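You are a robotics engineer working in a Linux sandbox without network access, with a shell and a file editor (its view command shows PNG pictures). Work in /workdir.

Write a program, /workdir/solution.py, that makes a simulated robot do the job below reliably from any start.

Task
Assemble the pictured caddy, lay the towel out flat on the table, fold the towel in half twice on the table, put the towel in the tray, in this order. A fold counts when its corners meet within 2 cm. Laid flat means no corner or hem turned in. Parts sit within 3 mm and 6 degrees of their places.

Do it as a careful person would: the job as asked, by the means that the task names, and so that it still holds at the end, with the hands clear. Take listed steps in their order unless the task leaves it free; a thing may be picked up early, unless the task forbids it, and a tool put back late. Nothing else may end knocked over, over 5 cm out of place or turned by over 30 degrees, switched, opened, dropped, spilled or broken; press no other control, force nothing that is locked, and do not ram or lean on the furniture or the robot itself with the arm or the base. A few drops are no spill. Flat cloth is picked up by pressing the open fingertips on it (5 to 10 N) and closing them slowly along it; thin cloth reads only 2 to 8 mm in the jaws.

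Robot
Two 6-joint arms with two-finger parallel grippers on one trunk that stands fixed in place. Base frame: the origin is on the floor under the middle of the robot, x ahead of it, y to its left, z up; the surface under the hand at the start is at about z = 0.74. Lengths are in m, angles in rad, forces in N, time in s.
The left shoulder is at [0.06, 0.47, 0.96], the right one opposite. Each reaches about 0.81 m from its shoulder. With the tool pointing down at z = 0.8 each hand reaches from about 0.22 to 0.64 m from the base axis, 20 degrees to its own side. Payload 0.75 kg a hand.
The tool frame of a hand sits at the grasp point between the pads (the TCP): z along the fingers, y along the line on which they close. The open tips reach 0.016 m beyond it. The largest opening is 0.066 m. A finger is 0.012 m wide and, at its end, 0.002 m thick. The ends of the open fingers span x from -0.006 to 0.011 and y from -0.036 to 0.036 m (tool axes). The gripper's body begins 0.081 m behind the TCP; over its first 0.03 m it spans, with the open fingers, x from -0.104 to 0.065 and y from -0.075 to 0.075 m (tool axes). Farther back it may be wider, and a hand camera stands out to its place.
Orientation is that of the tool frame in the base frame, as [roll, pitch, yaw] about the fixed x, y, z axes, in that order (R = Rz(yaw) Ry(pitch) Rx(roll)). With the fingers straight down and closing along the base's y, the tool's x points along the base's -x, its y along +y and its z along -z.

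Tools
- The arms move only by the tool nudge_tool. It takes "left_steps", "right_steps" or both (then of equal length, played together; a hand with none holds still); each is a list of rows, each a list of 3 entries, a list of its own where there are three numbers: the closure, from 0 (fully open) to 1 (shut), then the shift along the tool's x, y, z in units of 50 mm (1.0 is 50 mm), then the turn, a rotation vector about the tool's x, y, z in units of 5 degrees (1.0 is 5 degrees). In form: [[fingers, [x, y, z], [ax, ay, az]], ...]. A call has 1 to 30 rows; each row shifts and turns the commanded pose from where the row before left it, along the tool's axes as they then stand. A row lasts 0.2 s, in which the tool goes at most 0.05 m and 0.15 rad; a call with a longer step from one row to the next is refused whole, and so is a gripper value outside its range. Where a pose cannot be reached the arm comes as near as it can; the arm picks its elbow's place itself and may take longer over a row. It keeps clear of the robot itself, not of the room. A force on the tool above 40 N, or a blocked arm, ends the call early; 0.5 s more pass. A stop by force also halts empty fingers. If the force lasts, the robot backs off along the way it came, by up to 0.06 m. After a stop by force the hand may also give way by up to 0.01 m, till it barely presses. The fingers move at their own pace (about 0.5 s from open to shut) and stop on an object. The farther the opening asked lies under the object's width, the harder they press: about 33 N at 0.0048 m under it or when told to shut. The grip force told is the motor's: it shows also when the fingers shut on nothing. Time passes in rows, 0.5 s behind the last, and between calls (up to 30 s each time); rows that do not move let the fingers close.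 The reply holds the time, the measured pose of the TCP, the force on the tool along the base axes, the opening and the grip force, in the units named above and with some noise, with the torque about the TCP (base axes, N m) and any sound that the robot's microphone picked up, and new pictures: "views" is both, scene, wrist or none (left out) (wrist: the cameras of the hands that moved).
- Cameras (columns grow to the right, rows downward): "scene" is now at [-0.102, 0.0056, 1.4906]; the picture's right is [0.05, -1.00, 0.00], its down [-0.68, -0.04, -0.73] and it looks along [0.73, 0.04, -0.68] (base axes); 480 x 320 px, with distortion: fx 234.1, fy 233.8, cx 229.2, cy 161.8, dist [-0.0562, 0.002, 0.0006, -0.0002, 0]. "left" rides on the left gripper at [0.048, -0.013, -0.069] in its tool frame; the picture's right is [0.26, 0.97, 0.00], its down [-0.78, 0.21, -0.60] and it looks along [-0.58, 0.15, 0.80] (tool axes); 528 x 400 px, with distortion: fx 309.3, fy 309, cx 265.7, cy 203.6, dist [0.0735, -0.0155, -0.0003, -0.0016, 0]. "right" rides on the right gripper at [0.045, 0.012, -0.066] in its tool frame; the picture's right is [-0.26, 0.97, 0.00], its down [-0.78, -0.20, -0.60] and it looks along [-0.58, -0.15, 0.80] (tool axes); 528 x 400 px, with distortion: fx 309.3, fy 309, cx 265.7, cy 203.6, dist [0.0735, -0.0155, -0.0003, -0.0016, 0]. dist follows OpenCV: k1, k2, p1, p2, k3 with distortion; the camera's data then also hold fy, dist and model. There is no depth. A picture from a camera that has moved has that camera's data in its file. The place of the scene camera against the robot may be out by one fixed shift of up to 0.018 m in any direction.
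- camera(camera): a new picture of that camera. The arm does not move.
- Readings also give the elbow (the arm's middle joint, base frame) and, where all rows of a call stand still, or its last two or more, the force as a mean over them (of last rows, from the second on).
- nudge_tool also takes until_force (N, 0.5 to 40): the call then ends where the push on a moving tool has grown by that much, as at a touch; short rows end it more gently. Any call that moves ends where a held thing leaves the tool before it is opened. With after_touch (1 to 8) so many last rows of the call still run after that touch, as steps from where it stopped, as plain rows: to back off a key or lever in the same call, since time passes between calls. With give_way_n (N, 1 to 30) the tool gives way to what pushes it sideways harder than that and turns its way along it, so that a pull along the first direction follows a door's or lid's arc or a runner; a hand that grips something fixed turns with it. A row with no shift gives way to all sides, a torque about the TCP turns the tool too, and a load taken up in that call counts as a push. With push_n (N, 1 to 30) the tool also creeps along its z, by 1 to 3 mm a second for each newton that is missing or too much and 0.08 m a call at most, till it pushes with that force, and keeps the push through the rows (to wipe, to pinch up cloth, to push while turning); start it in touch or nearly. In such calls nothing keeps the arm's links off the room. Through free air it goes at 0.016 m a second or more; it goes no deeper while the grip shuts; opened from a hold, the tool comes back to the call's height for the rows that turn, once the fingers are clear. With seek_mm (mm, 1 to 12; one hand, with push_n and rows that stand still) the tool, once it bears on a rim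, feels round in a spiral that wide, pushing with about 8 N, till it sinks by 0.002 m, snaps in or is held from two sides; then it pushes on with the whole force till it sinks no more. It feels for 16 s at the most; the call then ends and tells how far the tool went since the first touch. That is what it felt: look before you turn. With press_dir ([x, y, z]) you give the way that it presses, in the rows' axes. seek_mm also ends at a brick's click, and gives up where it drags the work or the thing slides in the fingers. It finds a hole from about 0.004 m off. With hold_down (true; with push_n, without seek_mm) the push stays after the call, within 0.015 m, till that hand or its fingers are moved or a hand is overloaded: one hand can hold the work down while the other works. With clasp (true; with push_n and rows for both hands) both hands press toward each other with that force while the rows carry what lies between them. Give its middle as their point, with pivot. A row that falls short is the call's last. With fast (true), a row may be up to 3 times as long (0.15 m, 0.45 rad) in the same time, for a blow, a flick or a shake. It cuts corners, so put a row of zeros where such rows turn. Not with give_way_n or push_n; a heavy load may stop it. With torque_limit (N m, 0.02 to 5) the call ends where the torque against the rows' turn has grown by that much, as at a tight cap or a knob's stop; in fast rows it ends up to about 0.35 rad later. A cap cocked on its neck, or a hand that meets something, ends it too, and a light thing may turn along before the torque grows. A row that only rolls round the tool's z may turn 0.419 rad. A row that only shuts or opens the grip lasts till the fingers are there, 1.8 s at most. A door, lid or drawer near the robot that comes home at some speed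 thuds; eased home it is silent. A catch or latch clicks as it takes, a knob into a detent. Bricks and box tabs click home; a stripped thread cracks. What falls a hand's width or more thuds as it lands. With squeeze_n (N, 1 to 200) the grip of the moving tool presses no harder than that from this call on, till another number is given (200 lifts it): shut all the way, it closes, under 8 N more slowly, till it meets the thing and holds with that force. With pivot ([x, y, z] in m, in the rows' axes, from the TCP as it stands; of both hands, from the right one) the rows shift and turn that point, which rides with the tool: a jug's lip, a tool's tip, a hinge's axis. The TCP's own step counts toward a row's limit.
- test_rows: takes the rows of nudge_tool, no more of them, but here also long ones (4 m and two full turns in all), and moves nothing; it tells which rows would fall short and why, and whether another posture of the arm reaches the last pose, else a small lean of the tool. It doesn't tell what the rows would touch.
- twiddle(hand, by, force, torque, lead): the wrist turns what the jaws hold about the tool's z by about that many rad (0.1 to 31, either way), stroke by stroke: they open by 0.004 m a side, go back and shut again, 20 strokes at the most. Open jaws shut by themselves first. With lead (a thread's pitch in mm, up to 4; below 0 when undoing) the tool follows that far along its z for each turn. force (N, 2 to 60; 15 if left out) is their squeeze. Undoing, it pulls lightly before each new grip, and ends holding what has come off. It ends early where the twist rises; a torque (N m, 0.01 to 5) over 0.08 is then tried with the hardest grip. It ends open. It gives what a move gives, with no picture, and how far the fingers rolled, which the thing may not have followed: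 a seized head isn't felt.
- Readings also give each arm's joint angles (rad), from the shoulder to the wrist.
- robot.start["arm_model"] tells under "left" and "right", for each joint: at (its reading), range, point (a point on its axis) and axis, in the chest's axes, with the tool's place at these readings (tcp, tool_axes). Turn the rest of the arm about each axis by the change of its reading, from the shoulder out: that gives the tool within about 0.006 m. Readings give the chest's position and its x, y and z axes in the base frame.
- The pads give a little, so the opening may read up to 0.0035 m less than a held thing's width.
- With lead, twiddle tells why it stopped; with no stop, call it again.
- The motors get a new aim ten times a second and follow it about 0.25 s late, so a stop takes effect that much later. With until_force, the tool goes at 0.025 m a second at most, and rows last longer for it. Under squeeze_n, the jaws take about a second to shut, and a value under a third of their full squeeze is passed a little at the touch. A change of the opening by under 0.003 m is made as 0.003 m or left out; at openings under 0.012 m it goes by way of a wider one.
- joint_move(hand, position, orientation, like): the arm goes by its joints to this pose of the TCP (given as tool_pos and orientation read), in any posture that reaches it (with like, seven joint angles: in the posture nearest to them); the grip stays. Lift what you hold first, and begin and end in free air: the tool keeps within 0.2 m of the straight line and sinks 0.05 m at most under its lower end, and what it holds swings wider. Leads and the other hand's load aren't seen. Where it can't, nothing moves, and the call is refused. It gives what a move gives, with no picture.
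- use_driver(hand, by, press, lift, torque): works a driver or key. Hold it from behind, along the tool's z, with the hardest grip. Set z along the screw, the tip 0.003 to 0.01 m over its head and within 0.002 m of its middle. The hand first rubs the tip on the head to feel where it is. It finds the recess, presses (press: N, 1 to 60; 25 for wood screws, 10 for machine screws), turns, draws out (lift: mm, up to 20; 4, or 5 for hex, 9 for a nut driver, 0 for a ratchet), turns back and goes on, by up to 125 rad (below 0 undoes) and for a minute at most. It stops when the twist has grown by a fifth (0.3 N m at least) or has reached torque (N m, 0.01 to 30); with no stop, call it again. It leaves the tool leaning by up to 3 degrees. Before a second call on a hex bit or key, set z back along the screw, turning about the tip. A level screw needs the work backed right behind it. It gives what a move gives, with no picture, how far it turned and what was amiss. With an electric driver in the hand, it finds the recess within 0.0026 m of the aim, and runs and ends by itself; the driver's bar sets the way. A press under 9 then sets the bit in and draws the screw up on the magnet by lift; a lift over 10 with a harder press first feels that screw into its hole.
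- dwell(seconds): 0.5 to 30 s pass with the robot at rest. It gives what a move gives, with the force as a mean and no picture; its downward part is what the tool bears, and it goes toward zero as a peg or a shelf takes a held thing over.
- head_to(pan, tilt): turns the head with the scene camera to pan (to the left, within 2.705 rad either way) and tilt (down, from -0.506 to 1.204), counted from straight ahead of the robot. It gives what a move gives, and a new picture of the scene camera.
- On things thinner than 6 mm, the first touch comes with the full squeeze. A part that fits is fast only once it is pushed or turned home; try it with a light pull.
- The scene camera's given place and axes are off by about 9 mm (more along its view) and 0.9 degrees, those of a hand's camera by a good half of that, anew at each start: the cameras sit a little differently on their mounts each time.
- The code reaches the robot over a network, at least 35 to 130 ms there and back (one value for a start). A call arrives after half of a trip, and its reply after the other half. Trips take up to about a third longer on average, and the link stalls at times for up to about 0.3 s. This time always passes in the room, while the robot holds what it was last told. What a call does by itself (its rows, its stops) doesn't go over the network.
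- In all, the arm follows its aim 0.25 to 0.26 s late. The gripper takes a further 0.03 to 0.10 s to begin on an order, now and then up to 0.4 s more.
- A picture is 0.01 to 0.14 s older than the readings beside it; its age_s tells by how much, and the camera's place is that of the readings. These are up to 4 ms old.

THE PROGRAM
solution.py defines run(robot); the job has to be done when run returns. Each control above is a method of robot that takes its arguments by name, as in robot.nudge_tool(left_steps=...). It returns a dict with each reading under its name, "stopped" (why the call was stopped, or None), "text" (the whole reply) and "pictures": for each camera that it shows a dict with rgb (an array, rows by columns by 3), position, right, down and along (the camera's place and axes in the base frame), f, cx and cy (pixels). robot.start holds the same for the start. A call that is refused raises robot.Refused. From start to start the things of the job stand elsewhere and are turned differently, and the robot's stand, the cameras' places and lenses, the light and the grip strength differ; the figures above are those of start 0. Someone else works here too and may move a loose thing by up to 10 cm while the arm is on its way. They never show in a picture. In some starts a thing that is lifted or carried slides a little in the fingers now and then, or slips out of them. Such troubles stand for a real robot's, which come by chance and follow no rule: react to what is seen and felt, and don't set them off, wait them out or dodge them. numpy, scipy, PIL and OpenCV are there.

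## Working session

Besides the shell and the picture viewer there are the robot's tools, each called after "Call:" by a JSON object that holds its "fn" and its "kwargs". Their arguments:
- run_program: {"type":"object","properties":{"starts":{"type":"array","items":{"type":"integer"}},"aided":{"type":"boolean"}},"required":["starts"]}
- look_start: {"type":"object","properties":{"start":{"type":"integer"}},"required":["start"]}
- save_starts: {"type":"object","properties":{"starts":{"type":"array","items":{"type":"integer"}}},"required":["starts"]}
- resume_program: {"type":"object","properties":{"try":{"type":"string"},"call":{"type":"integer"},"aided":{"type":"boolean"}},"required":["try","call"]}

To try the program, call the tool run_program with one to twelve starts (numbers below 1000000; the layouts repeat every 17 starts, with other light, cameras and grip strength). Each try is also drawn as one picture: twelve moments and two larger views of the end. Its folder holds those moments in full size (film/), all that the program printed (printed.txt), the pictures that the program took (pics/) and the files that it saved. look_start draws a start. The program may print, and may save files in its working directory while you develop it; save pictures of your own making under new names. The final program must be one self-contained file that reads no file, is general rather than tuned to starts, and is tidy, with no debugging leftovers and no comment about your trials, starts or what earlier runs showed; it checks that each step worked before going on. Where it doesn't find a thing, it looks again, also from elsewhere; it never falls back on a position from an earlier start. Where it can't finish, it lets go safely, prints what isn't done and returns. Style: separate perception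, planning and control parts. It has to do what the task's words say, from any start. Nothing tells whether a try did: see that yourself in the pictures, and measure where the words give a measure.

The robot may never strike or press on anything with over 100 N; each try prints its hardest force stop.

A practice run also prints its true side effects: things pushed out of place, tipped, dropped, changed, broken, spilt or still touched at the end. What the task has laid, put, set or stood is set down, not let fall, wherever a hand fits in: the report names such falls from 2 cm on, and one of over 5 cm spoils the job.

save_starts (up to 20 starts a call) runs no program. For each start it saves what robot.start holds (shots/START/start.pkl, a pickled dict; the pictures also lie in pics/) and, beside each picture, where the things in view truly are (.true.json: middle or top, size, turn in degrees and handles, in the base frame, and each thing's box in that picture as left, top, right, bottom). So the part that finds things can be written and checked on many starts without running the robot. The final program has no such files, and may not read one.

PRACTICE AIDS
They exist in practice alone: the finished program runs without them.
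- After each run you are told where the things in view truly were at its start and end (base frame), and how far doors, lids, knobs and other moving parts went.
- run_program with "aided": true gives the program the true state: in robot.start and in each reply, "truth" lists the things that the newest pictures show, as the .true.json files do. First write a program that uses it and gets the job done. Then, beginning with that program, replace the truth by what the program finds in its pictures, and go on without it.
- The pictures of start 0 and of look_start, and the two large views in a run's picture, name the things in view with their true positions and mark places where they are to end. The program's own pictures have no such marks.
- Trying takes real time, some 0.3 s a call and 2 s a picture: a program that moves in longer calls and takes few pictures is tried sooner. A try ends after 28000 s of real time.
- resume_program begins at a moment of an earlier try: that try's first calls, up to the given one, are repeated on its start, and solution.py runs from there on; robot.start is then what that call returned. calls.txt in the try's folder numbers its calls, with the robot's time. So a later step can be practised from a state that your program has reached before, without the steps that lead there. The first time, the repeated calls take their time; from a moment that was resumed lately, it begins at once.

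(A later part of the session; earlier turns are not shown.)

```bash
cd /workdir; cat src/00_head.py src/10_geometry.py src/30_planning.py
```

```text
"""Assemble the sink caddy, lay the towel flat, fold it twice and put it in the tray.

The program has five parts: geometry, perception, planning, control and the task itself.
All poses are 4 x 4 matrices in the base frame; lengths are in m, angles in rad.
"""
import contextlib
import itertools

import cv2
import numpy as np
from scipy.ndimage import gaussian_filter1d, minimum_filter1d
from scipy.spatial.transform import Rotation

TABLE = 0.74        # height of the table top
FINGER_TIP = 0.016  # from the TCP to the ends of the fingers
OPENING = 0.066     # largest opening of a gripper
UP = np.array([0.0, 0.0, 1.0])


class Failure(Exception):
    """A step of the job did not work."""


class Stopped(Failure):
    """A move ended early."""
# ======================================================================================
# Geometry: poses and the kinematics of the arms
# ======================================================================================

def unit(vector):
    vector = np.asarray(vector, float)
    return vector / np.maximum(np.linalg.norm(vector, axis=-1, keepdims=True), 1e-12)


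def length(vector):
    return float(np.linalg.norm(vector))


def wrap(angle, period=2 * np.pi):
    return (angle + period / 2) % period - period / 2


def heading(angle):
    return np.array([np.cos(angle), np.sin(angle), 0.0])


def bearing(vector):
    return float(np.arctan2(vector[1], vector[0]))


def point(xy, z):
    return np.array([xy[0], xy[1], z], float)


def rot_y(angle):
    c, s = np.cos(angle), np.sin(angle)
    return np.array([[c, 0, s], [0, 1, 0], [-s, 0, c]])


def rot_z(angle):
    c, s = np.cos(angle), np.sin(angle)
    return np.array([[c, -s, 0], [s, c, 0], [0, 0, 1]])


def turn(vector):
    return cv2.Rodrigues(np.array(vector, float))[0]


def turn_vector(rotation):
    return cv2.Rodrigues(np.ascontiguousarray(rotation))[0].ravel()


def pose(rotation=np.eye(3), position=(0, 0, 0)):
    matrix = np.eye(4)
    matrix[:3, :3], matrix[:3, 3] = rotation, position
    return matrix


def small_pose(values):
    """The pose for a rotation vector followed by a shift."""
    return pose(turn(values[:3]), values[3:])


def inverse(frame):
    return pose(frame[:3, :3].T, -frame[:3, :3].T @ frame[:3, 3])


def apply(frame, points):
    return np.asarray(points, float) @ frame[:3, :3].T + frame[:3, 3]


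def shifted(frame, shift):
    return pose(frame[:3, :3], frame[:3, 3] + shift)


def separation(a, b):
    """Distance and angle between two poses."""
    return length(a[:3, 3] - b[:3, 3]), length(turn_vector(a[:3, :3].T @ b[:3, :3]))


def blend(a, b, share):
    rotation = a[:3, :3] @ turn(share * turn_vector(a[:3, :3].T @ b[:3, :3]))
    return pose(rotation, a[:3, 3] + share * (b[:3, 3] - a[:3, 3]))


def pointing_down(yaw, lean=0.0, toward=0.0):
    """Tool rotation with the fingers down, closing across the heading `yaw`; the fingers are
    then tipped by `lean` to point toward the heading `toward`."""
    return turn(lean * heading(toward - np.pi / 2)) @ rot_z(yaw) @ np.diag([-1.0, 1.0, -1.0])


UPPER_ARM = np.array([0.06, 0.0, 0.3])
FOREARM = 0.3
WRIST_TO_TCP = 0.1997
JOINT_LOW = np.array([-3.0, -1.78, 0.06, -2.95, -1.78, -2.98])
JOINT_HIGH = np.array([3.0, 1.19, 3.07, 2.95, 2.16, 2.98])
FULL_STRETCH = 0.602  # longest distance from shoulder to wrist that is used


def links(joints):
    """Rotations of the upper arm, forearm and tool; places of the elbow, wrist and TCP."""
    upper = rot_z(joints[0]) @ rot_y(joints[1])
    fore = upper @ rot_y(joints[2])
    tool = fore @ rot_z(joints[3]) @ rot_y(joints[4]) @ rot_z(joints[5])
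    elbow = upper @ UPPER_ARM
    wrist = elbow + FOREARM * fore[:, 2]
    return (upper, fore, tool), (elbow, wrist, wrist + WRIST_TO_TCP * tool[:, 2])


def forward(joints):
    """The tool's pose, seen from the shoulder."""
    rotations, places = links(joints)
    return pose(rotations[2], places[2])


def backward(tool, near=None, stretch=FULL_STRETCH):
    """Joint angles for a tool pose seen from the shoulder, or None if it is too far."""
    wrist = tool[:3, 3] - WRIST_TO_TCP * tool[:3, 2]
    span, upper = length(wrist), length(UPPER_ARM)
    if not 0.12 < span < stretch:
        return None
    waist, slope = bearing(wrist), np.arccos(wrist[2] / span)
    shoulder = (slope - np.arccos((upper**2 + span**2 - FOREARM**2) / (2 * upper * span))
                - np.arctan2(UPPER_ARM[0], UPPER_ARM[2]))
    fore = slope + np.arccos((FOREARM**2 + span**2 - upper**2) / (2 * FOREARM * span))
    m = (rot_z(waist) @ rot_y(fore)).T @ tool[:3, :3]
    joints = np.array([waist, shoulder, fore - shoulder, np.arctan2(m[1, 2], m[0, 2]),
                       np.arccos(np.clip(m[2, 2], -1, 1)), np.arctan2(m[2, 1], -m[2, 0])])
    if near is None:
        return joints
    flipped = joints * [1, 1, 1, 1, -1, 1] + [0, 0, 0, np.pi, 0, np.pi]
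    return near + min((wrap(q - near) for q in (joints, flipped)), key=length)


def joint_axes(joints):
    """Each joint's axis and a point on it, seen from the shoulder."""
    (upper, fore, tool), (elbow, wrist, _) = links(joints)
    axes = [UP, upper[:, 1], upper[:, 1], fore[:, 2], (fore @ rot_z(joints[3]))[:, 1], tool[:, 2]]
    return np.array(axes), np.array([np.zeros(3), np.zeros(3), elbow, wrist, wrist, wrist])


class Unknown:
    """Some numbers that are estimated from pictures, expected within `spread` of zero."""

    def __init__(self, *spread):
        self.spread = np.array(spread, float)
        self.value = np.zeros(len(spread))


class ArmModel:
    """Where an arm's tool and camera truly are for given readings of its joints."""

    def __init__(self, side):
        self.shoulder = pose(position=(0.06, 0.47 if side == "left" else -0.47, 0.96))
        self.offsets = Unknown(0.01, 0.04, 0.04, 0.08, 0.05, 0.05)
        self.stand = Unknown(0.02, 0.02, 0.02, 0.006, 0.006, 0.012)
        self.mount = Unknown(0.01, 0.01, 0.008, 0.006, 0.006, 0.012)
        self.unknowns = [self.offsets, self.stand, self.mount]

    def base(self):
        return self.shoulder @ small_pose(self.stand.value)

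    def tool(self, joints):
        return self.base() @ forward(joints + self.offsets.value)

    def solve(self, tool, near=None):
        """Joint readings that bring the tool to this pose, or None if there are none."""
        offsets = self.offsets.value
        joints = backward(inverse(self.base()) @ tool, None if near is None else near + offsets)
        if joints is None:
            return None
        joints = joints - offsets
        usable = ((joints > JOINT_LOW) & (joints < JOINT_HIGH)).all()
        return joints if usable and length(links(joints)[1][1]) < FULL_STRETCH else None
# ======================================================================================
# Planning: postures from which to look and to grasp
# ======================================================================================

def resting_posture(side):
    """Folded back over the arm's own stand, out of the scene camera's view of the work."""
    return np.array([0.45 if side == "left" else -0.6, -0.75, 1.85, 0.0, 1.75, 0.0])


def gaze(eye_in_tool, eye, target, roll):
    """A tool pose whose camera stands at `eye` and shows the target in the part of its picture
    that the fingers leave free. With roll 0 the fingers close across the base's x axis."""
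    sight = unit(eye_in_tool[:3, :3] @ [0.0, -0.33, 1.0])
    start = pointing_down(roll)
    wanted = unit(np.asarray(target) - eye)
    axis = np.cross(start @ sight, wanted)
    rotation = turn(unit(axis) * np.arctan2(length(axis), start @ sight @ wanted)) @ start
    return pose(rotation, eye - rotation @ eye_in_tool[:3, 3])


def comfortable(joints):
    """Whether a posture exists and keeps the wrist away from its singular and end positions."""
    return joints is not None and joints[4] > 0.3 and abs(joints[3]) < 1.5 and abs(joints[5]) < 2.7


def survey_postures(model, eye_in_tool, targets, low, high, count):
    """Postures, as different as can be, that look at the targets from within a box."""
    random = np.random.default_rng(0)
    found = []
    for attempt in range(1500):
        which = attempt % len(targets)
        eye = random.uniform(low, high)
        sight = targets[which] - eye
        tool = gaze(eye_in_tool, eye, targets[which], random.uniform(-2.4, 2.4))
        joints = model.solve(tool)
        steep = -sight[2] > 0.6 * length(sight)
        if comfortable(joints) and abs(joints[5]) < 1.7 and steep and tool[2, 2] < -0.5:
            found.append((which, joints))
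    chosen = []
    for turn_number in range(count):
        options = [q for which, q in found if which == turn_number % len(targets)] or [q for _, q in found]
        if not options:
            raise Failure("no posture from which to look")
        weights = np.array([1.5, 1.5, 1.5, 1.0, 1.0, 0.6])
        chosen.append(max(options, key=lambda q: min((length((q - c) * weights) for c in chosen), default=0)))
    return chosen


def shortest_tour(start, postures):
    """The postures in an order that always goes on to the nearest."""
    postures, tour = list(postures), [start]
    while postures:
        tour.append(postures.pop(int(np.argmin([length(q - tour[-1]) for q in postures]))))
    return tour[1:]


FINGER_ENDS = np.array([[-0.003, 0, FINGER_TIP], [0.009, 0, FINGER_TIP]])
HOUSING = np.array([[x, y, z] for x in (-0.104, 0.065) for y in (-0.075, 0.075) for z in (-0.081, -0.111)])


def fingertips(tool):
    return apply(tool, FINGER_ENDS).mean(0)


def clears_tray(tool):
    return apply(tool, HOUSING)[:, 2].min() > TABLE + TRAY_SIZE[2] + 0.004


def stretch(joints):
    return length(links(joints)[1][1])


def upright_yaw(tool):
    """The yaw that the tool has once its fingers are swung straight down."""
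    axis = np.cross(tool[:3, 2], -UP)
    return bearing(-turn(unit(axis) * np.arctan2(length(axis), -tool[2, 2])) @ tool[:3, 0])


def pinch_pose(model, options, z=TABLE, tilt=0.0, like=None):
    """The easiest pose with the fingertips on the level z, for one of the options (cost, place,
    heading from the outer to the inner finger). `tilt` lowers the outer finger; the yaw stays
    within a quarter turn of `like`."""
    found = []
    for cost, place, axis in options:
        for yaw, lean in itertools.product((axis + np.pi / 2, axis - np.pi / 2), np.arange(-0.75, 0.76, 0.05)):
            if like is not None and abs(wrap(yaw - like)) > np.pi / 2:
                continue
            rotation = turn(-tilt * heading(axis + np.pi / 2)) @ pointing_down(yaw, lean, yaw)
            ends = FINGER_ENDS @ rotation.T
            tool = pose(rotation, point(place[:2] - ends.mean(0)[:2], z - ends[:, 2].min()))
            joints = model.solve(tool)
            if comfortable(joints) and comfortable(model.solve(shifted(tool, 0.04 * UP))) and clears_tray(tool):
                found.append((cost + abs(lean) + 0.15 * abs(joints[5]) + 12 * max(0, stretch(joints) - 0.57), tool))
    if not found:
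        raise Failure(f"the place {options[0][1][:2].round(2)} is out of reach")
    return min(found, key=lambda entry: entry[0])[1]


def swerves(axis, widest):
    """Headings round a wanted one, each with a cost that grows with its distance from it."""
    return [(2 * abs(swerve), axis + swerve) for swerve in widest * np.linspace(-1, 1, 9)]


def reaching(model, place, rotation, near=None, relaxed=0.585):
    """A posture with the fingertips at a place, for which the tool leans outward from the given
    rotation no more than it takes to keep the wrist within `relaxed` of the shoulder."""
    axis, posture = heading(bearing(place - model.shoulder[:3, 3]) - np.pi / 2), None
    for lean in np.arange(0, 1.9, 0.02):
        leaning = turn(lean * axis) @ rotation
        tool = pose(leaning, place - leaning @ FINGER_ENDS.mean(0))
        joints = model.solve(tool, near)
        if joints is not None and joints[4] > 0.2 and clears_tray(tool):
            posture = joints
            if stretch(joints) < relaxed:
                break
    return posture
```

```bash
cd /workdir; cat src/40_control.py src/42_cloth.py src/50_task.py
```

```text
# ======================================================================================
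# Control: moving the soft arms exactly, gripping, taking pictures
# ======================================================================================

ROW_TIME = 0.2
FRICTION = np.array([3.3, 17.0, 9.0, 3.5, 4.3, 4.5]) * 1e-3    # how far each joint trails its command
COMPLIANCE = np.array([2.1, 2.4, 1.1, 3.5, 3.5, 3.5]) * 1e-3   # rad that a joint gives per N m


def sag(joints, force):
    """How far the joints give under the arm's weight and a force on the tool."""
    axes, pivots = joint_axes(joints)
    (_, _, tool), (elbow, wrist, tcp) = links(joints)
    loads = [(elbow / 2, -11.0 * UP, 2), ((elbow + wrist) / 2, -12.4 * UP, 3),
             (wrist + 0.08 * tool[:, 2], -11.0 * UP, 6), (tcp, force, 6)]
    torques = np.zeros(6)
    for place, load, carried_by in loads:
        torques[:carried_by] += (np.cross(place - pivots, load) * axes).sum(1)[:carried_by]
    return COMPLIANCE * torques


class Motion:
    """A planned run of one arm: for each row the joint angles, opening and force of pressing."""

    def __init__(self, arm):
        self.arm = arm
        self.steps = [(arm.joints, arm.opening, arm.press)]

    @property
    def tool(self):
        return self.arm.model.tool(self.steps[-1][0])

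    def add(self, path, opening=None, press=None):
        _, old_opening, old_press = self.steps[-1]
        opening = old_opening if opening is None else opening
        press = old_press if press is None else press
        for share, joints in zip(np.linspace(0, 1, len(path) + 1)[1:], path):
            self.steps.append((joints, old_opening + share * (opening - old_opening),
                               old_press + share * (press - old_press)))
        return self

    def rows_to(self, target, speed):
        distance, angle = separation(self.tool, target)
        return max(1, int(np.ceil(max(distance / speed, angle / 0.6) / ROW_TIME)))

    def line(self, target, speed=0.15, rows=None, **changes):
        """Goes on to a pose along a straight line."""
        start, path = self.tool, [self.steps[-1][0]]
        rows = rows or self.rows_to(target, speed)
        for share in np.linspace(0, 1, rows + 1)[1:]:
            joints = self.arm.model.solve(blend(start, target, share), path[-1])
            if joints is None:
                raise Failure(f"the {self.arm.side} arm cannot reach {target[:3, 3].round(2)}")
            path.append(joints)
        return self.add(path[1:], **changes)

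    def shift(self, shift, speed=0.15, **options):
        return self.line(shifted(self.tool, shift), speed, **options)

    def swing(self, joints, speed=0.2, **changes):
        """Goes on to a posture by turning all joints evenly."""
        start = self.steps[-1][0]
        tools = [forward(q) for q in np.linspace(start, joints, 9)]
        distance, angle = np.sum([separation(a, b) for a, b in zip(tools, tools[1:])], 0)
        rows = int(np.ceil(max(distance / speed, angle / 0.6, np.abs(joints - start).max() / 0.9, 0.01) / ROW_TIME))
        return self.add(np.linspace(start, joints, rows + 1)[1:], **changes)

    def carry(self, place, rows, rotation):
        """Takes the fingertips straight to a place and the tool as near to a rotation as it gets there."""
        model, start, path = self.arm.model, self.tool, [self.steps[-1][0]]
        end = reaching(model, place, rotation)
        for share in np.linspace(0, 1, rows + 1)[1:]:
            if end is None or path[-1] is None:
                break
            between = fingertips(start) + share * (place - fingertips(start))
            path.append(reaching(model, between, blend(start, model.tool(end), share)[:3, :3], path[-1], FULL_STRETCH))
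        if end is None or path[-1] is None:
            raise Failure(f"the {self.arm.side} arm cannot reach {place.round(2)}")
        return self.add(path[1:])

    def goto(self, tool, speed=0.25, **changes):
        """Swings to the posture for a pose."""
        joints = self.arm.model.solve(tool)
        if joints is None:
            raise Failure(f"the {self.arm.side} arm cannot reach {tool[:3, 3].round(2)}")
        return self.swing(joints, speed, **changes)

    def wait(self, rows, **changes):
        return self.add([self.steps[-1][0]] * rows, **changes)

    def commands(self):
        """Poses to command, which lead the planned ones by the joints' friction and sag."""
        commands = []
        for (before, _, _), (joints, opening, press) in zip(self.steps, self.steps[1:]):
            loaded = sag(joints, press * UP)
            effort = joints - before + sag(joints, 0 * UP) - loaded
            lead = FRICTION * np.clip(effort / 5e-4, -1, 1)
            commands.append((self.arm.model.shoulder @ forward(joints + lead - loaded), opening))
        return commands


class Arm:
    """One arm with its gripper and camera."""

    def __init__(self, rig, side):
        self.rig, self.side = rig, side
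        self.model = ArmModel(side)
        self.camera = Camera(rig.reading["pictures"][side], self.model, self.joints, self.width)
        self.opening, self.press = OPENING, 0.0
        self.command = None

    def read(self, name):
        return np.array(self.rig.reading[f"{self.side}_{name}"], float)

    @property
    def joints(self):
        stated = pose(Rotation.from_euler("xyz", self.read("orientation")).as_matrix(), self.read("tool_pos"))
        angles = self.read("joint angles")[[0, 1, 3, 4, 5, 6]]
        if self.side == "left":
            angles *= [-1, 1, 1, -1, 1, -1]
        exact = backward(inverse(self.model.shoulder) @ stated, angles, 0.605)
        return angles if exact is None or np.abs(exact - angles).max() > 0.05 else exact

    @property
    def tool(self):
        return self.model.tool(self.joints)

    @property
    def width(self):
        return float(self.read("grip_width"))

    @property
    def tips(self):
        return fingertips(self.tool)

    @property
    def holds(self):
        return self.opening == 0 and self.width > 0.001

    def plan(self):
        return Motion(self)

    def take_over(self):
        """Makes the commanded pose known by commanding the pose at which the arm stands."""
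        joints = self.joints
        self.command = self.model.shoulder @ forward(joints - sag(joints, 0 * UP))
        angles = Rotation.from_matrix(self.command[:3, :3]).as_euler("xyz")
        self.rig.call("joint_move", hand=self.side, position=self.command[:3, 3].tolist(),
                      orientation=angles.tolist(), like=self.read("joint angles").tolist())

    def row(self, command, opening):
        step = inverse(self.command) @ command
        rotation = turn_vector(step[:3, :3])
        self.command = self.command @ pose(turn(rotation), step[:3, 3])
        return [float(np.clip(1 - opening / OPENING, 0, 1)), (step[:3, 3] / 0.05).tolist(),
                (rotation / np.radians(5)).tolist()]

    def settle(self, target, tolerance=0.0007):
        """Corrects what is left of the way to a pose."""
        for _ in range(3):
            distance, angle = separation(self.tool, target)
            if distance < tolerance and angle < 15 * tolerance:
                return
            self.rig.play(self.plan().line(target, 0.05))

    def view(self, picture):
        return View(self.camera, picture, self.joints, self.width)

    def look(self):
        return self.view(self.rig.call("camera", camera=self.side)["pictures"][self.side])


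class Rig:
    """The robot: both arms and the scene camera."""

    def __init__(self, robot):
        self.robot = robot
        self.reading = dict(robot.start)
        self.camera = Camera(self.reading["pictures"]["scene"])
        self.left, self.right = Arm(self, "left"), Arm(self, "right")

    def call(self, tool, **arguments):
        try:
            reply = getattr(self.robot, tool)(**arguments)
        except self.robot.Refused as refusal:
            raise Failure(f"{tool} was refused: {refusal}") from refusal
        self.reading.update(reply)
        return reply

    def look(self):
        return View(self.camera, self.call("camera", camera="scene")["pictures"]["scene"])

    def aim_head(self):
        self.camera = Camera(self.call("head_to", pan=0.0, tilt=0.85)["pictures"]["scene"])

    def grip(self, arms, opening, rows, **options):
        """Opens or shuts the fingers evenly over some rows, while the arms keep still."""
        steps = {}
        for arm in arms:
            openings = np.linspace(max(arm.opening, arm.width), opening, rows + 1)[1:].clip(0, OPENING)
            steps[f"{arm.side}_steps"] = [[1 - float(each) / OPENING, [0, 0, 0], [0, 0, 0]] for each in openings]
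            arm.opening = opening
        if self.call("nudge_tool", **steps, **options)["stopped"]:
            self.call("nudge_tool", **{side: own[-1:] for side, own in steps.items()}, **options)
            for arm in arms:
                arm.command, arm.press = None, 0.0

    def play(self, *motions, look=False, **options):
        """Runs the motions of one or both arms together; with `look`, returns their views."""
        count = max(len(motion.steps) for motion in motions)
        tracks = []
        for motion in motions:
            if motion.arm.command is None:
                motion.arm.take_over()
            commands = motion.wait(count + 1 - len(motion.steps)).commands()
            tracks.append(commands[:-1] + commands[-2:-1] * 2 + commands[-1:])
        rows = {motion.arm: [] for motion in motions}
        for aims in zip(*tracks):
            starts = [arm.command for arm in rows]
            gaps = np.array([separation(start, aim) for start, (aim, _) in zip(starts, aims)])
            parts = max(1, int(np.ceil((gaps / [0.049, 0.147]).max())))
            for part in range(1, parts + 1):
                for arm, start, (aim, opening) in zip(rows, starts, aims):
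                    rows[arm].append(arm.row(blend(start, aim, part / parts), opening))
        for motion in motions:
            _, motion.arm.opening, motion.arm.press = motion.steps[-1]
        total = len(rows[motions[0].arm])
        for first in range(0, total, 30):
            steps = {f"{arm.side}_steps": own[first:first + 30] for arm, own in rows.items()}
            if look and first + 30 >= total:
                options["views"] = "wrist"
            reply = self.call("nudge_tool", **steps, **options)
            if reply["stopped"]:
                for arm in rows:
                    arm.command, arm.press = None, 0.0
                raise Stopped(f"a move was stopped: {reply['stopped']}")
        return [arm.view(reply["pictures"][arm.side]) for arm in rows] if look else None
# ======================================================================================
# Control: handling cloth
# ======================================================================================

PINCH_FORCE = 7.0
FRICTION_READING = 4.5  # what the joints' friction adds to the reading of a downward push


def bear_down(rig, arms):
    """Pushes harder till each hand bears on the table with the force for a pinch."""
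    for _ in range(3):
        missing = {arm: PINCH_FORCE + FRICTION_READING - arm.read("mean force")[2] for arm in arms}
        arms = [arm for arm in arms if missing[arm] > 1.5]
        if not arms:
            return
        rig.play(*[arm.plan().wait(1, press=arm.press + 0.7 * missing[arm]).wait(1) for arm in arms])


def pinch(rig, poses, opening):
    """Sets the open fingers of some arms down at their poses, shuts them slowly and lifts a little."""
    motions = []
    for arm, tool in poses.items():
        motion = arm.plan().line(shifted(tool, 0.025 * UP), opening=opening).line(shifted(tool, 0.002 * UP), 0.04)
        motions.append(motion.wait(1, press=PINCH_FORCE + 3).wait(1))
    rig.play(*motions)
    bear_down(rig, list(poses))
    rig.grip(list(poses), 0.0, 5)
    try:
        rig.play(*[arm.plan().wait(1, press=0).shift(0.03 * UP, 0.1) for arm in poses])
    except Stopped:
        rig.play(*[arm.plan().line(shifted(tool, 0.03 * UP)) for arm, tool in poses.items()])


def carry(rig, routes, speed=0.15, rotations=None):
    """Takes the fingertips of some arms through their routes' places, in step. On the last leg
    the tools turn to their `rotations`. Fails if cloth is lost on the way."""
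    motions, holding = [arm.plan() for arm in routes], [arm for arm in routes if arm.holds]
    legs = list(zip(*routes.values()))
    for places in legs:
        wanted = {arm: pointing_down(upright_yaw(arm.tool)) for arm in routes}
        if places is legs[-1]:
            wanted.update(rotations or {})
        seconds = max(max(length(place - fingertips(motion.tool)) / speed,
                          separation(motion.tool, pose(wanted[motion.arm]))[1] / 1.2)
                      for motion, place in zip(motions, places))
        for motion, place in zip(motions, places):
            motion.carry(place, int(seconds / ROW_TIME) + 1, wanted[motion.arm])
    rig.play(*motions)
    if not all(arm.holds for arm in holding):
        raise Failure("the towel slipped out of the fingers")


def release(rig, arms, opening=0.03):
    """Opens the fingers and draws them up."""
    rig.grip(arms, opening, 1)
    carry(rig, {arm: [arm.tips + 0.06 * UP] for arm in arms})
# ======================================================================================
# The task: getting to know the robot and the table
# ======================================================================================

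class Workplace:
    """What is known about the table, and the means to learn it."""

    def __init__(self, rig):
        self.rig = rig
        self.tray = self.near_edge = self.left_edge = None

    def rest(self, *arms, **changes):
        away = [arm for arm in arms if np.abs(arm.joints - resting_posture(arm.side)).max() > 0.1]
        if away:
            self.rig.play(*[arm.plan().swing(resting_posture(arm.side), 0.3, **changes) for arm in away])

    def bare(self, places):
        """Whether these places lie on the table and beside the tray."""
        points = np.concatenate([places[..., :2], np.full((*places.shape[:-1], 1), TABLE)], -1)
        near, left, tray = (apply(inverse(body.pose()), points) for body in (self.near_edge, self.left_edge, self.tray))
        beside = (np.abs(tray[..., :2]) > TRAY_SIZE[:2] / 2 + 0.004).any(-1)
        return (near[..., 0] < -0.004) & (left[..., 0] < -0.004) & beside

    def survey(self, arm, targets, low, high, count):
        postures = survey_postures(arm.model, arm.camera.pose(), targets, low, high, count)
        views = [self.rig.play(arm.plan().swing(q), look=True)[0] for q in shortest_tour(arm.joints, postures)]
        self.rest(arm)
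        return views

    def calibrate(self):
        """Learns the errors of both arms and all cameras from pictures of the fingers, the tray
        and the table's edges."""
        rig, fingers = self.rig, []
        rig.aim_head()
        for arm in (rig.left, rig.right):
            view = arm.look()
            fingers += [Finger(view, 1), Finger(view, -1)]
            fit([view], fingers[-2:], [40, 30, 20, 12, 6, 4, 3], calibrate=[arm.model.mount])
        self.rest(rig.left, rig.right)
        overview = rig.look()
        tray = spot_tray([overview])
        near, left = spot_table_edges([overview])
        middle, corner = tray.place, np.array([near.place[0] + 0.05, left.place[1] - 0.05, TABLE])
        views = self.survey(rig.left, [middle + [0, 0.03, 0], corner, middle + [-0.08, 0.08, 0]],
                            (0.22, middle[1] + 0.05, 0.99), (0.6, 0.45, 1.2), 9)
        views += self.survey(rig.right, [middle, middle + [-0.08, -0.25, 0], middle + [-0.05, -0.12, 0]],
                             (0.25, middle[1] - 0.45, 0.99), (0.6, middle[1] + 0.05, 1.2), 9)
        models = rig.left.model, rig.right.model
        unknowns = [unknown for model in models for unknown in model.unknowns]
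        fit(views, [tray], [48, 40, 28], calibrate=[u for model in models for u in (model.offsets, model.stand)])
        fit(views, [tray] + fingers, [18, 10, 6], calibrate=unknowns)
        near, left = spot_table_edges(views)
        fit(views, [tray, near, left] + fingers, [14, 9, 6, 4, 3, 2, 2], calibrate=unknowns)
        fit([overview], [tray.fixed(), left.fixed()], [12, 8, 5], calibrate=[rig.camera.mount])
        fit([overview], [tray.fixed(), left.fixed(), near.fixed()], [3, 2, 2], calibrate=[rig.camera.mount])
        self.tray, self.near_edge, self.left_edge = tray, near, left
        return views
```

```bash
cd /workdir; cat src/54_towel.py
```

```text
# ======================================================================================
# The task: the towel
# ======================================================================================

ROUNDS = 12
OFF_CLOTH = 0.006   # how far beyond an edge the outer finger is set down
IN_FINGERS = 0.02   # how much of an edge stands up between the fingers
TILTS = {1: 0.025, 2: 0.11, 4: 0.17}    # by layers: the tilt that brings the outer finger to the table
OPENINGS = {1: 0.04, 2: 0.04, 4: 0.05}


class TowelJob:
    """Opens the towel on the free table left of the tray, folds it there and puts it away."""

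    def __init__(self, place):
        self.place, self.rig = place, place.rig
        self.left, self.right = place.rig.left, place.rig.right
        self.frame = self.chart = None

    def lay_out(self):
        """Puts the frame of the work on the table's near edge, midway along the flat towel."""
        near, left = self.place.near_edge, self.place.left_edge
        corner = crossing((near.place[:2], near.pose()[:2, 1]), (left.place[:2], left.pose()[:2, 1]))
        table = pose(rot_z(near.yaw - np.pi), point(corner, TABLE))
        free = -apply(inverse(table) @ self.place.tray.pose(), TRAY.solids[0])[:, 1].max()
        gap = min(0.032, (free - TOWEL_LENGTH) / 2)
        self.frame = table @ pose(position=(0, gap + TOWEL_LENGTH / 2 - free, 0))
        self.chart = Chart((corner[0] - 0.03, corner[1] - 0.95), (corner[0] + 0.62, corner[1] + 0.02), 0.002)

    def at(self, ahead, across, height=0.0):
        return apply(self.frame, [ahead, across, height])

    def local(self, place):
        return apply(inverse(self.frame), point(place, TABLE))[:2]

    def outline(self):
        return Outline([self.rig.look()], self.chart, self.place.bare)

    def survey(self):
        self.place.rest(self.left, self.right)
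        return self.outline()

    # ---------------------------------------------------------------- taking hold

    def look_closely(self, targets):
        """Outlines seen by the hands from just above their targets (place, closing axis, swerve)."""
        motions = []
        for arm, (place, axis, widest) in targets.items():
            tool = pinch_pose(arm.model, [(cost, place, way) for cost, way in swerves(axis, widest)])
            motions.append(arm.plan().goto(tool @ pose(position=(0.02, 0, -0.12)), opening=OPENING))
        return [Outline([view], Chart(place - 0.12, place + 0.12, 0.001), self.place.bare)
                for view, (place, _, _) in zip(self.rig.play(*motions, look=True), targets.values())]

    def edge_pinch(self, arm, outline, inner, axis, widest, layers=1):
        """The pose that has the outer finger on the table beside the cloth, for a line through `inner`."""
        options = [(cost, outline.border(inner, way) + (OPENINGS[layers] / 2 - OFF_CLOTH) * heading(way)[:2], way)
                   for cost, way in swerves(axis, widest)]
        return pinch_pose(arm.model, options, TABLE + 0.0005 * layers, TILTS[layers])

    def take_corners(self, tips, axis=None):
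        """Each arm pinches up its tip, closing along `axis` or else into the tip."""
        tips, widest = dict(tips), 1.5 if axis is None else 0.6
        for _ in range(4):
            targets = {arm: (tip.inside(0.02), tip.inward if axis is None else axis, widest) for arm, tip in tips.items()}
            poses = {}
            for arm, outline in zip(targets, self.look_closely(targets)):
                tip = tips[arm] = outline.tip_near(tips[arm].place, 0.05)
                if tip is None:
                    raise Failure("a corner of the towel is not where it was seen")
                poses[arm] = self.edge_pinch(arm, outline, tip.inside(0.024), tip.inward if axis is None else axis, widest)
            pinch(self.rig, poses, OPENINGS[1])
            tips = {arm: tip for arm, tip in tips.items() if not arm.holds}
            if not tips:
                return
        raise Failure("a corner of the towel could not be pinched up")

    def take_end(self, arm, place, axis, layers):
        """Pinches up all layers of the folded towel's edge near a place; returns where it took them."""
        for _ in range(3):
            outline, = self.look_closely({arm: (place, axis, 0.5)})
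            edge = outline.edge(place, axis + np.pi, 0.03)
            place = crossing(edge, (place, heading(axis)[:2]))
            tool = self.edge_pinch(arm, outline, place + 0.014 * heading(axis)[:2], axis, 0.5, layers)
            pinch(self.rig, {arm: tool}, OPENINGS[layers])
            if arm.holds:
                return place
        raise Failure("the folded towel could not be pinched up")

    def set_down(self, routes, speed=0.12, layers=1):
        """Carries cloth along routes that end just over the table, and lets it go there."""
        rotations = {}
        for arm, route in routes.items():
            yaw = upright_yaw(arm.tool)
            options = [(cost, route[-1], way) for cost, way in swerves(yaw + np.pi / 2, 0.8)]
            rotations[arm] = pinch_pose(arm.model, options, route[-1][2], like=yaw)[:3, :3]
        carry(self.rig, routes, speed, rotations)
        release(self.rig, list(routes))

    def abreast(self, stations, span):
        """Routes for both hands through stations (ahead, height), `span` apart."""
        return {arm: [self.at(ahead, side * span / 2, height) for ahead, height in stations]
                for arm, side in ((self.left, 1), (self.right, -1))}

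    def let_go(self):
        """Lowers whatever the hands hold onto the free table and takes them away."""
        holding = [arm for arm in (self.left, self.right) if arm.holds and arm.tips[2] > TABLE + 0.05]
        if len(holding) == 2:
            span = min(length(self.left.tips - self.right.tips), 0.4)
            routes = self.abreast([(0.1, 0.36), (0.18, 0.05)], span)
        else:
            routes = {arm: [point(arm.tips, TABLE + 0.5), self.at(0.13, across, 0.5), self.at(ahead, across, 0.05)]
                      for arm, across, ahead in ((self.left, 0.0, 0.3), (self.right, -0.14, 0.15)) if arm in holding}
        if routes:
            with contextlib.suppress(Failure):
                carry(self.rig, routes)
        low = [arm for arm in (self.left, self.right) if arm.opening < OPENING or arm.tips[2] < TABLE + 0.1]
        if low:
            release(self.rig, low, OPENING)
        self.place.rest(self.left, self.right)

    # ---------------------------------------------------------------- laying it flat

    def free_corner(self, outline):
        """The tip of the heap that looks most like a corner of the towel."""
        middle = point(outline.contour.mean(0), TABLE)
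        views = [self.rig.look()] + self.place.survey(self.left, [middle], middle + [-0.1, -0.05, 0.36],
                                                      middle + [0.03, 0.08, 0.42], 2)
        tips = Outline(views, self.chart, self.place.bare).tips(0.04, 2.6)
        tips = [tip for tip in tips if length(tip.place - self.left.model.shoulder[:2, 3]) < 0.66]
        if not tips:
            raise Failure("the towel shows no tip to take it by")
        return min(tips, key=lambda tip: abs(tip.angle - np.pi / 2) + 150 * tip.roughness - 6 * length(tip.place - middle[:2]))

    def trail(self):
        """Hangs the towel from the left hand and trails it over the table. Returns its tail, and
        whether that lies as far off as it does when the hand holds a corner."""
        arm, way = self.left, 0.25
        across = 0.025 - TOWEL_LENGTH / 2
        room = np.sqrt(0.66**2 - (self.at(0, across)[1] + 0.02 - self.right.model.shoulder[1, 3])**2)
        start = self.at(np.clip(room - self.at(0, 0)[0] - 0.07, -0.03, 0.03), across)
        carry(self.rig, {arm: [arm.tips + 0.2 * UP]}, 0.2)
        hanging = reaching(arm.model, start + 0.57 * UP, pointing_down(way - np.pi / 2))
        self.rig.play(arm.plan().swing(hanging, 0.25).wait(2))
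        route = [start + run * heading(way) + height * UP for run, height in ((0.05, 0.55), (0.22, 0.43), (0.39, 0.36))]
        for _ in range(3):
            carry(self.rig, {arm: route})
            outline = self.outline()
            tail = outline.tip_near(outline.contour[(outline.contour @ heading(way)[:2]).argmin()], 0.03)
            if tail and self.local(tail.place)[0] > 0.02:
                return tail, length(tail.place - arm.tips[:2]) > 0.215
            route = [arm.tips + 0.04 * heading(way + 0.5)]
        raise Failure("the towel's tail is not to be seen")

    def take_diagonal(self, tip):
        """Takes one corner with the left hand and the opposite one with the right."""
        for _ in range(3):
            self.take_corners({self.left: tip})
            tip, long_enough = self.trail()
            if long_enough:
                return self.take_corners({self.right: tip})
            carry(self.rig, {self.left: [self.at(0.4, 0.0, 0.03)]})
            release(self.rig, [self.left])
            tip = self.survey().tip_near(tip.place, 0.08)
            if tip is None:
                break
        raise Failure("no corner of the towel was caught")

    def lay_diagonal(self):
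        """Lays the towel down doubled along its diagonal, so that its other two corners lie out as
        peaks, with the left one on top. Returns that peak."""
        span = 0.49
        routes = self.abreast([(0.07, 0.3)], span)
        routes[self.left].insert(0, self.at(0.2, 0.1, 0.4))
        routes[self.right].insert(0, self.at(0.09, -span / 2, 0.26))
        facing = {self.left: pointing_down(-np.pi / 4),
                  self.right: pointing_down(upright_yaw(self.right.tool) + 0.5)}
        carry(self.rig, routes, 0.2, facing)
        for stations, way in (([(0.07, 0.28), (0.16, 0.21), (0.3, 0.09)], -1),
                              ([(0.28, 0.31), (0.29, 0.28), (0.21, 0.21), (0.07, 0.09)], 1)):
            carry(self.rig, self.abreast(stations, span))
            outline = self.outline()
            peaks = [tip for tip in outline.tips(0.045) if way * np.cos(tip.inward) < -0.6
                     and way * (self.local(tip.place)[0] - stations[-1][0]) > 0.1 and abs(self.local(tip.place)[1]) < 0.2]
            peaks = sorted(sorted(peaks, key=lambda tip: -way * tip.place[0])[:2], key=lambda tip: -tip.place[1])
            if len(peaks) == 2 and uppermost_peak(outline, *peaks) or len(peaks) == 1 and self.local(peaks[0].place)[1] > 0.02:
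                return peaks[0]
        raise Failure("the towel did not open along its diagonal")

    def turn_hem_in(self, span):
        """Lays the towel, held by a long hem, so that its free hem lies near the robot."""
        routes = self.abreast([(0.12, 0.37), (0.06, 0.37)], span)
        for arm, route in routes.items():
            route.insert(0, point(arm.tips + 0.3 * (route[0] - arm.tips), TABLE + 0.17))
        carry(self.rig, routes, 0.2)
        carry(self.rig, self.abreast([(0.06, 0.32), (0.13, 0.25), (0.24, 0.13), (0.25, 0.05)], span))
        release(self.rig, [self.left, self.right])

    def open_up(self, outline):
        """From a heap to a towel that lies roughly open."""
        self.take_diagonal(self.free_corner(outline))
        peak = self.lay_diagonal()
        carry(self.rig, {self.left: [point(self.left.tips + [0, -0.02, 0], TABLE + 0.015)]})
        release(self.rig, [self.left])
        self.take_corners({self.left: peak})
        self.turn_hem_in(0.40)

    def draw_flat(self):
        """Lands the free hem of the hanging towel far out and draws the towel flat toward the robot."""
        span = length(self.left.tips - self.right.tips) - 0.004
        rotation = pointing_down(upright_yaw(self.right.tool))
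        far = next((ahead for ahead in np.arange(0.38, 0.28, -0.005)
                    if reaching(self.right.model, self.at(ahead + 0.004, -span / 2, 0.31), rotation) is not None), 0.28)
        near = max(far - 0.305, 0.04)
        carry(self.rig, self.abreast([(0.14, 0.16), (far - 0.1, 0.34), (far, 0.34)], span), 0.2)
        self.set_down(self.abreast([(far - 0.005, 0.29), (near + 0.15, 0.15), (near + 0.03, 0.035), (near, 0.005)], span))

    def lay_flat(self):
        """Works on the towel till it lies flat; returns its sheet."""
        relaid = 0
        for _ in range(ROUNDS):
            try:
                outline = self.survey()
                sheet = Sheet(outline) if outline.area > 0.58 * TOWEL_LENGTH * TOWEL_WIDTH else None
                if sheet and self.lies_as(sheet, TOWEL_LENGTH, TOWEL_WIDTH):
                    return sheet
                span = sheet.sides[0] if sheet else 0
                if span < 0.37 or relaid == 4:
                    relaid = 0
                    self.open_up(outline)
                    continue
                relaid += 1
                hem = bearing(sheet.tips[0].place - sheet.tips[1].place)
                self.take_corners({self.left: sheet.tips[0], self.right: sheet.tips[1]}, hem - np.pi / 2)
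                if span > TOWEL_LENGTH - 0.03:
                    self.draw_flat()
                else:
                    self.turn_hem_in(length(self.left.tips - self.right.tips))
            except Failure as failure:
                self.report(failure)
                self.let_go()
        raise Failure("the towel could not be laid flat")

    def report(self, failure):
        print("trying again:", failure)

    def lies_as(self, sheet, long_side, short_side):
        """Whether the sheet is a neat rectangle of this size."""
        return (np.abs(sheet.sides - [long_side, short_side] * 2).max() < 0.022 and sheet.flaw < 0.018
                and all(abs(tip.angle - np.pi / 2) < 0.45 and tip.bluntness < 0.008 for tip in sheet.tips))

    # ---------------------------------------------------------------- folding

    def fold_lengthwise(self, sheet):
        """Lays the near hem on the far one. Lifting it draws the far hem in, within reach of both arms."""
        arms, ahead = (self.left, self.right), heading(sheet.yaw)
        self.take_corners(dict(zip(arms, sheet.tips)), sheet.yaw)
        along = heading(sheet.yaw + np.pi / 2)[:2]
        insets = [(arm.tips[:2] - corner) @ along for arm, corner in zip(arms, sheet.corners)]
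        carry(self.rig, {arm: [self.at(0.05, self.local(arm.tips)[1], 0.2)] for arm in arms}, 0.12)
        hem = self.outline().edge(sheet.corners[2:].mean(0), sheet.yaw, 0.2)
        routes = {}
        for arm, corner, inset in zip(arms, sheet.corners[[3, 2]], insets):
            goal = crossing(hem, (corner + inset * along, ahead[:2])) - IN_FINGERS * ahead[:2]
            start = arm.tips[:2]
            routes[arm] = [point(start + share * (goal - start), TABLE + height)
                           for share, height in ((0.05, 0.145), (0.6, 0.09), (0.92, 0.035), (1.0, 0.008))]
        self.set_down(routes)

    def fold_across(self, sheet):
        """Lays the left end of the doubled towel on its right end."""
        arm, axis = self.left, sheet.yaw - np.pi / 2
        left_end, right_end = sheet.corners[[0, 3]].mean(0), sheet.corners[[1, 2]].mean(0)
        self.take_end(arm, left_end, axis, 2)
        start, offset = arm.tips[:2], (arm.tips[:2] - left_end) @ heading(sheet.yaw)[:2]
        goal = right_end + offset * heading(sheet.yaw)[:2]
        carry(self.rig, {arm: [point(start + share * (goal - start), TABLE + height)
                               for share, height in ((0.15, 0.11), (0.43, 0.17))]}, 0.12)
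        edge = self.outline().edge(right_end, axis, 0.06)
        goal = crossing(edge, (goal, heading(axis)[:2])) - IN_FINGERS * heading(axis)[:2]
        self.set_down({arm: [point(start + share * (goal - start), TABLE + height)
                             for share, height in ((0.75, 0.12), (0.95, 0.05), (1.0, 0.012))]})

    def put_in_tray(self, sheet):
        """Lifts the folded towel by its open end and draws it flat along the tray's floor."""
        arm, tray = self.right, self.place.tray.pose()
        self.take_end(arm, sheet.corners[[1, 2]].mean(0), sheet.yaw + np.pi / 2, 4)
        hang = TOWEL_LENGTH / 2 - IN_FINGERS
        carry(self.rig, {arm: [arm.tips + [0, 0.03, 0.1], arm.tips + [0, 0.03, hang + 0.04]]})
        yaw = self.place.tray.yaw + np.pi / 2
        yaw += np.pi * (abs(wrap(yaw - upright_yaw(arm.tool) + np.pi / 2)) > np.pi / 2)
        carry(self.rig, {arm: [apply(tray, [0.0, 0, hang + 0.07]), apply(tray, [0.115, 0, hang + 0.06])]},
              rotations={arm: pointing_down(yaw)})
        end = IN_FINGERS - TOWEL_LENGTH / 4
        self.set_down({arm: [apply(tray, [x, 0, TRAY_FLOOR + z]) for x, z in
                             ((0.115, hang), (end + 0.1, 0.11), (end + 0.025, 0.04), (end, 0.012))]})
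```

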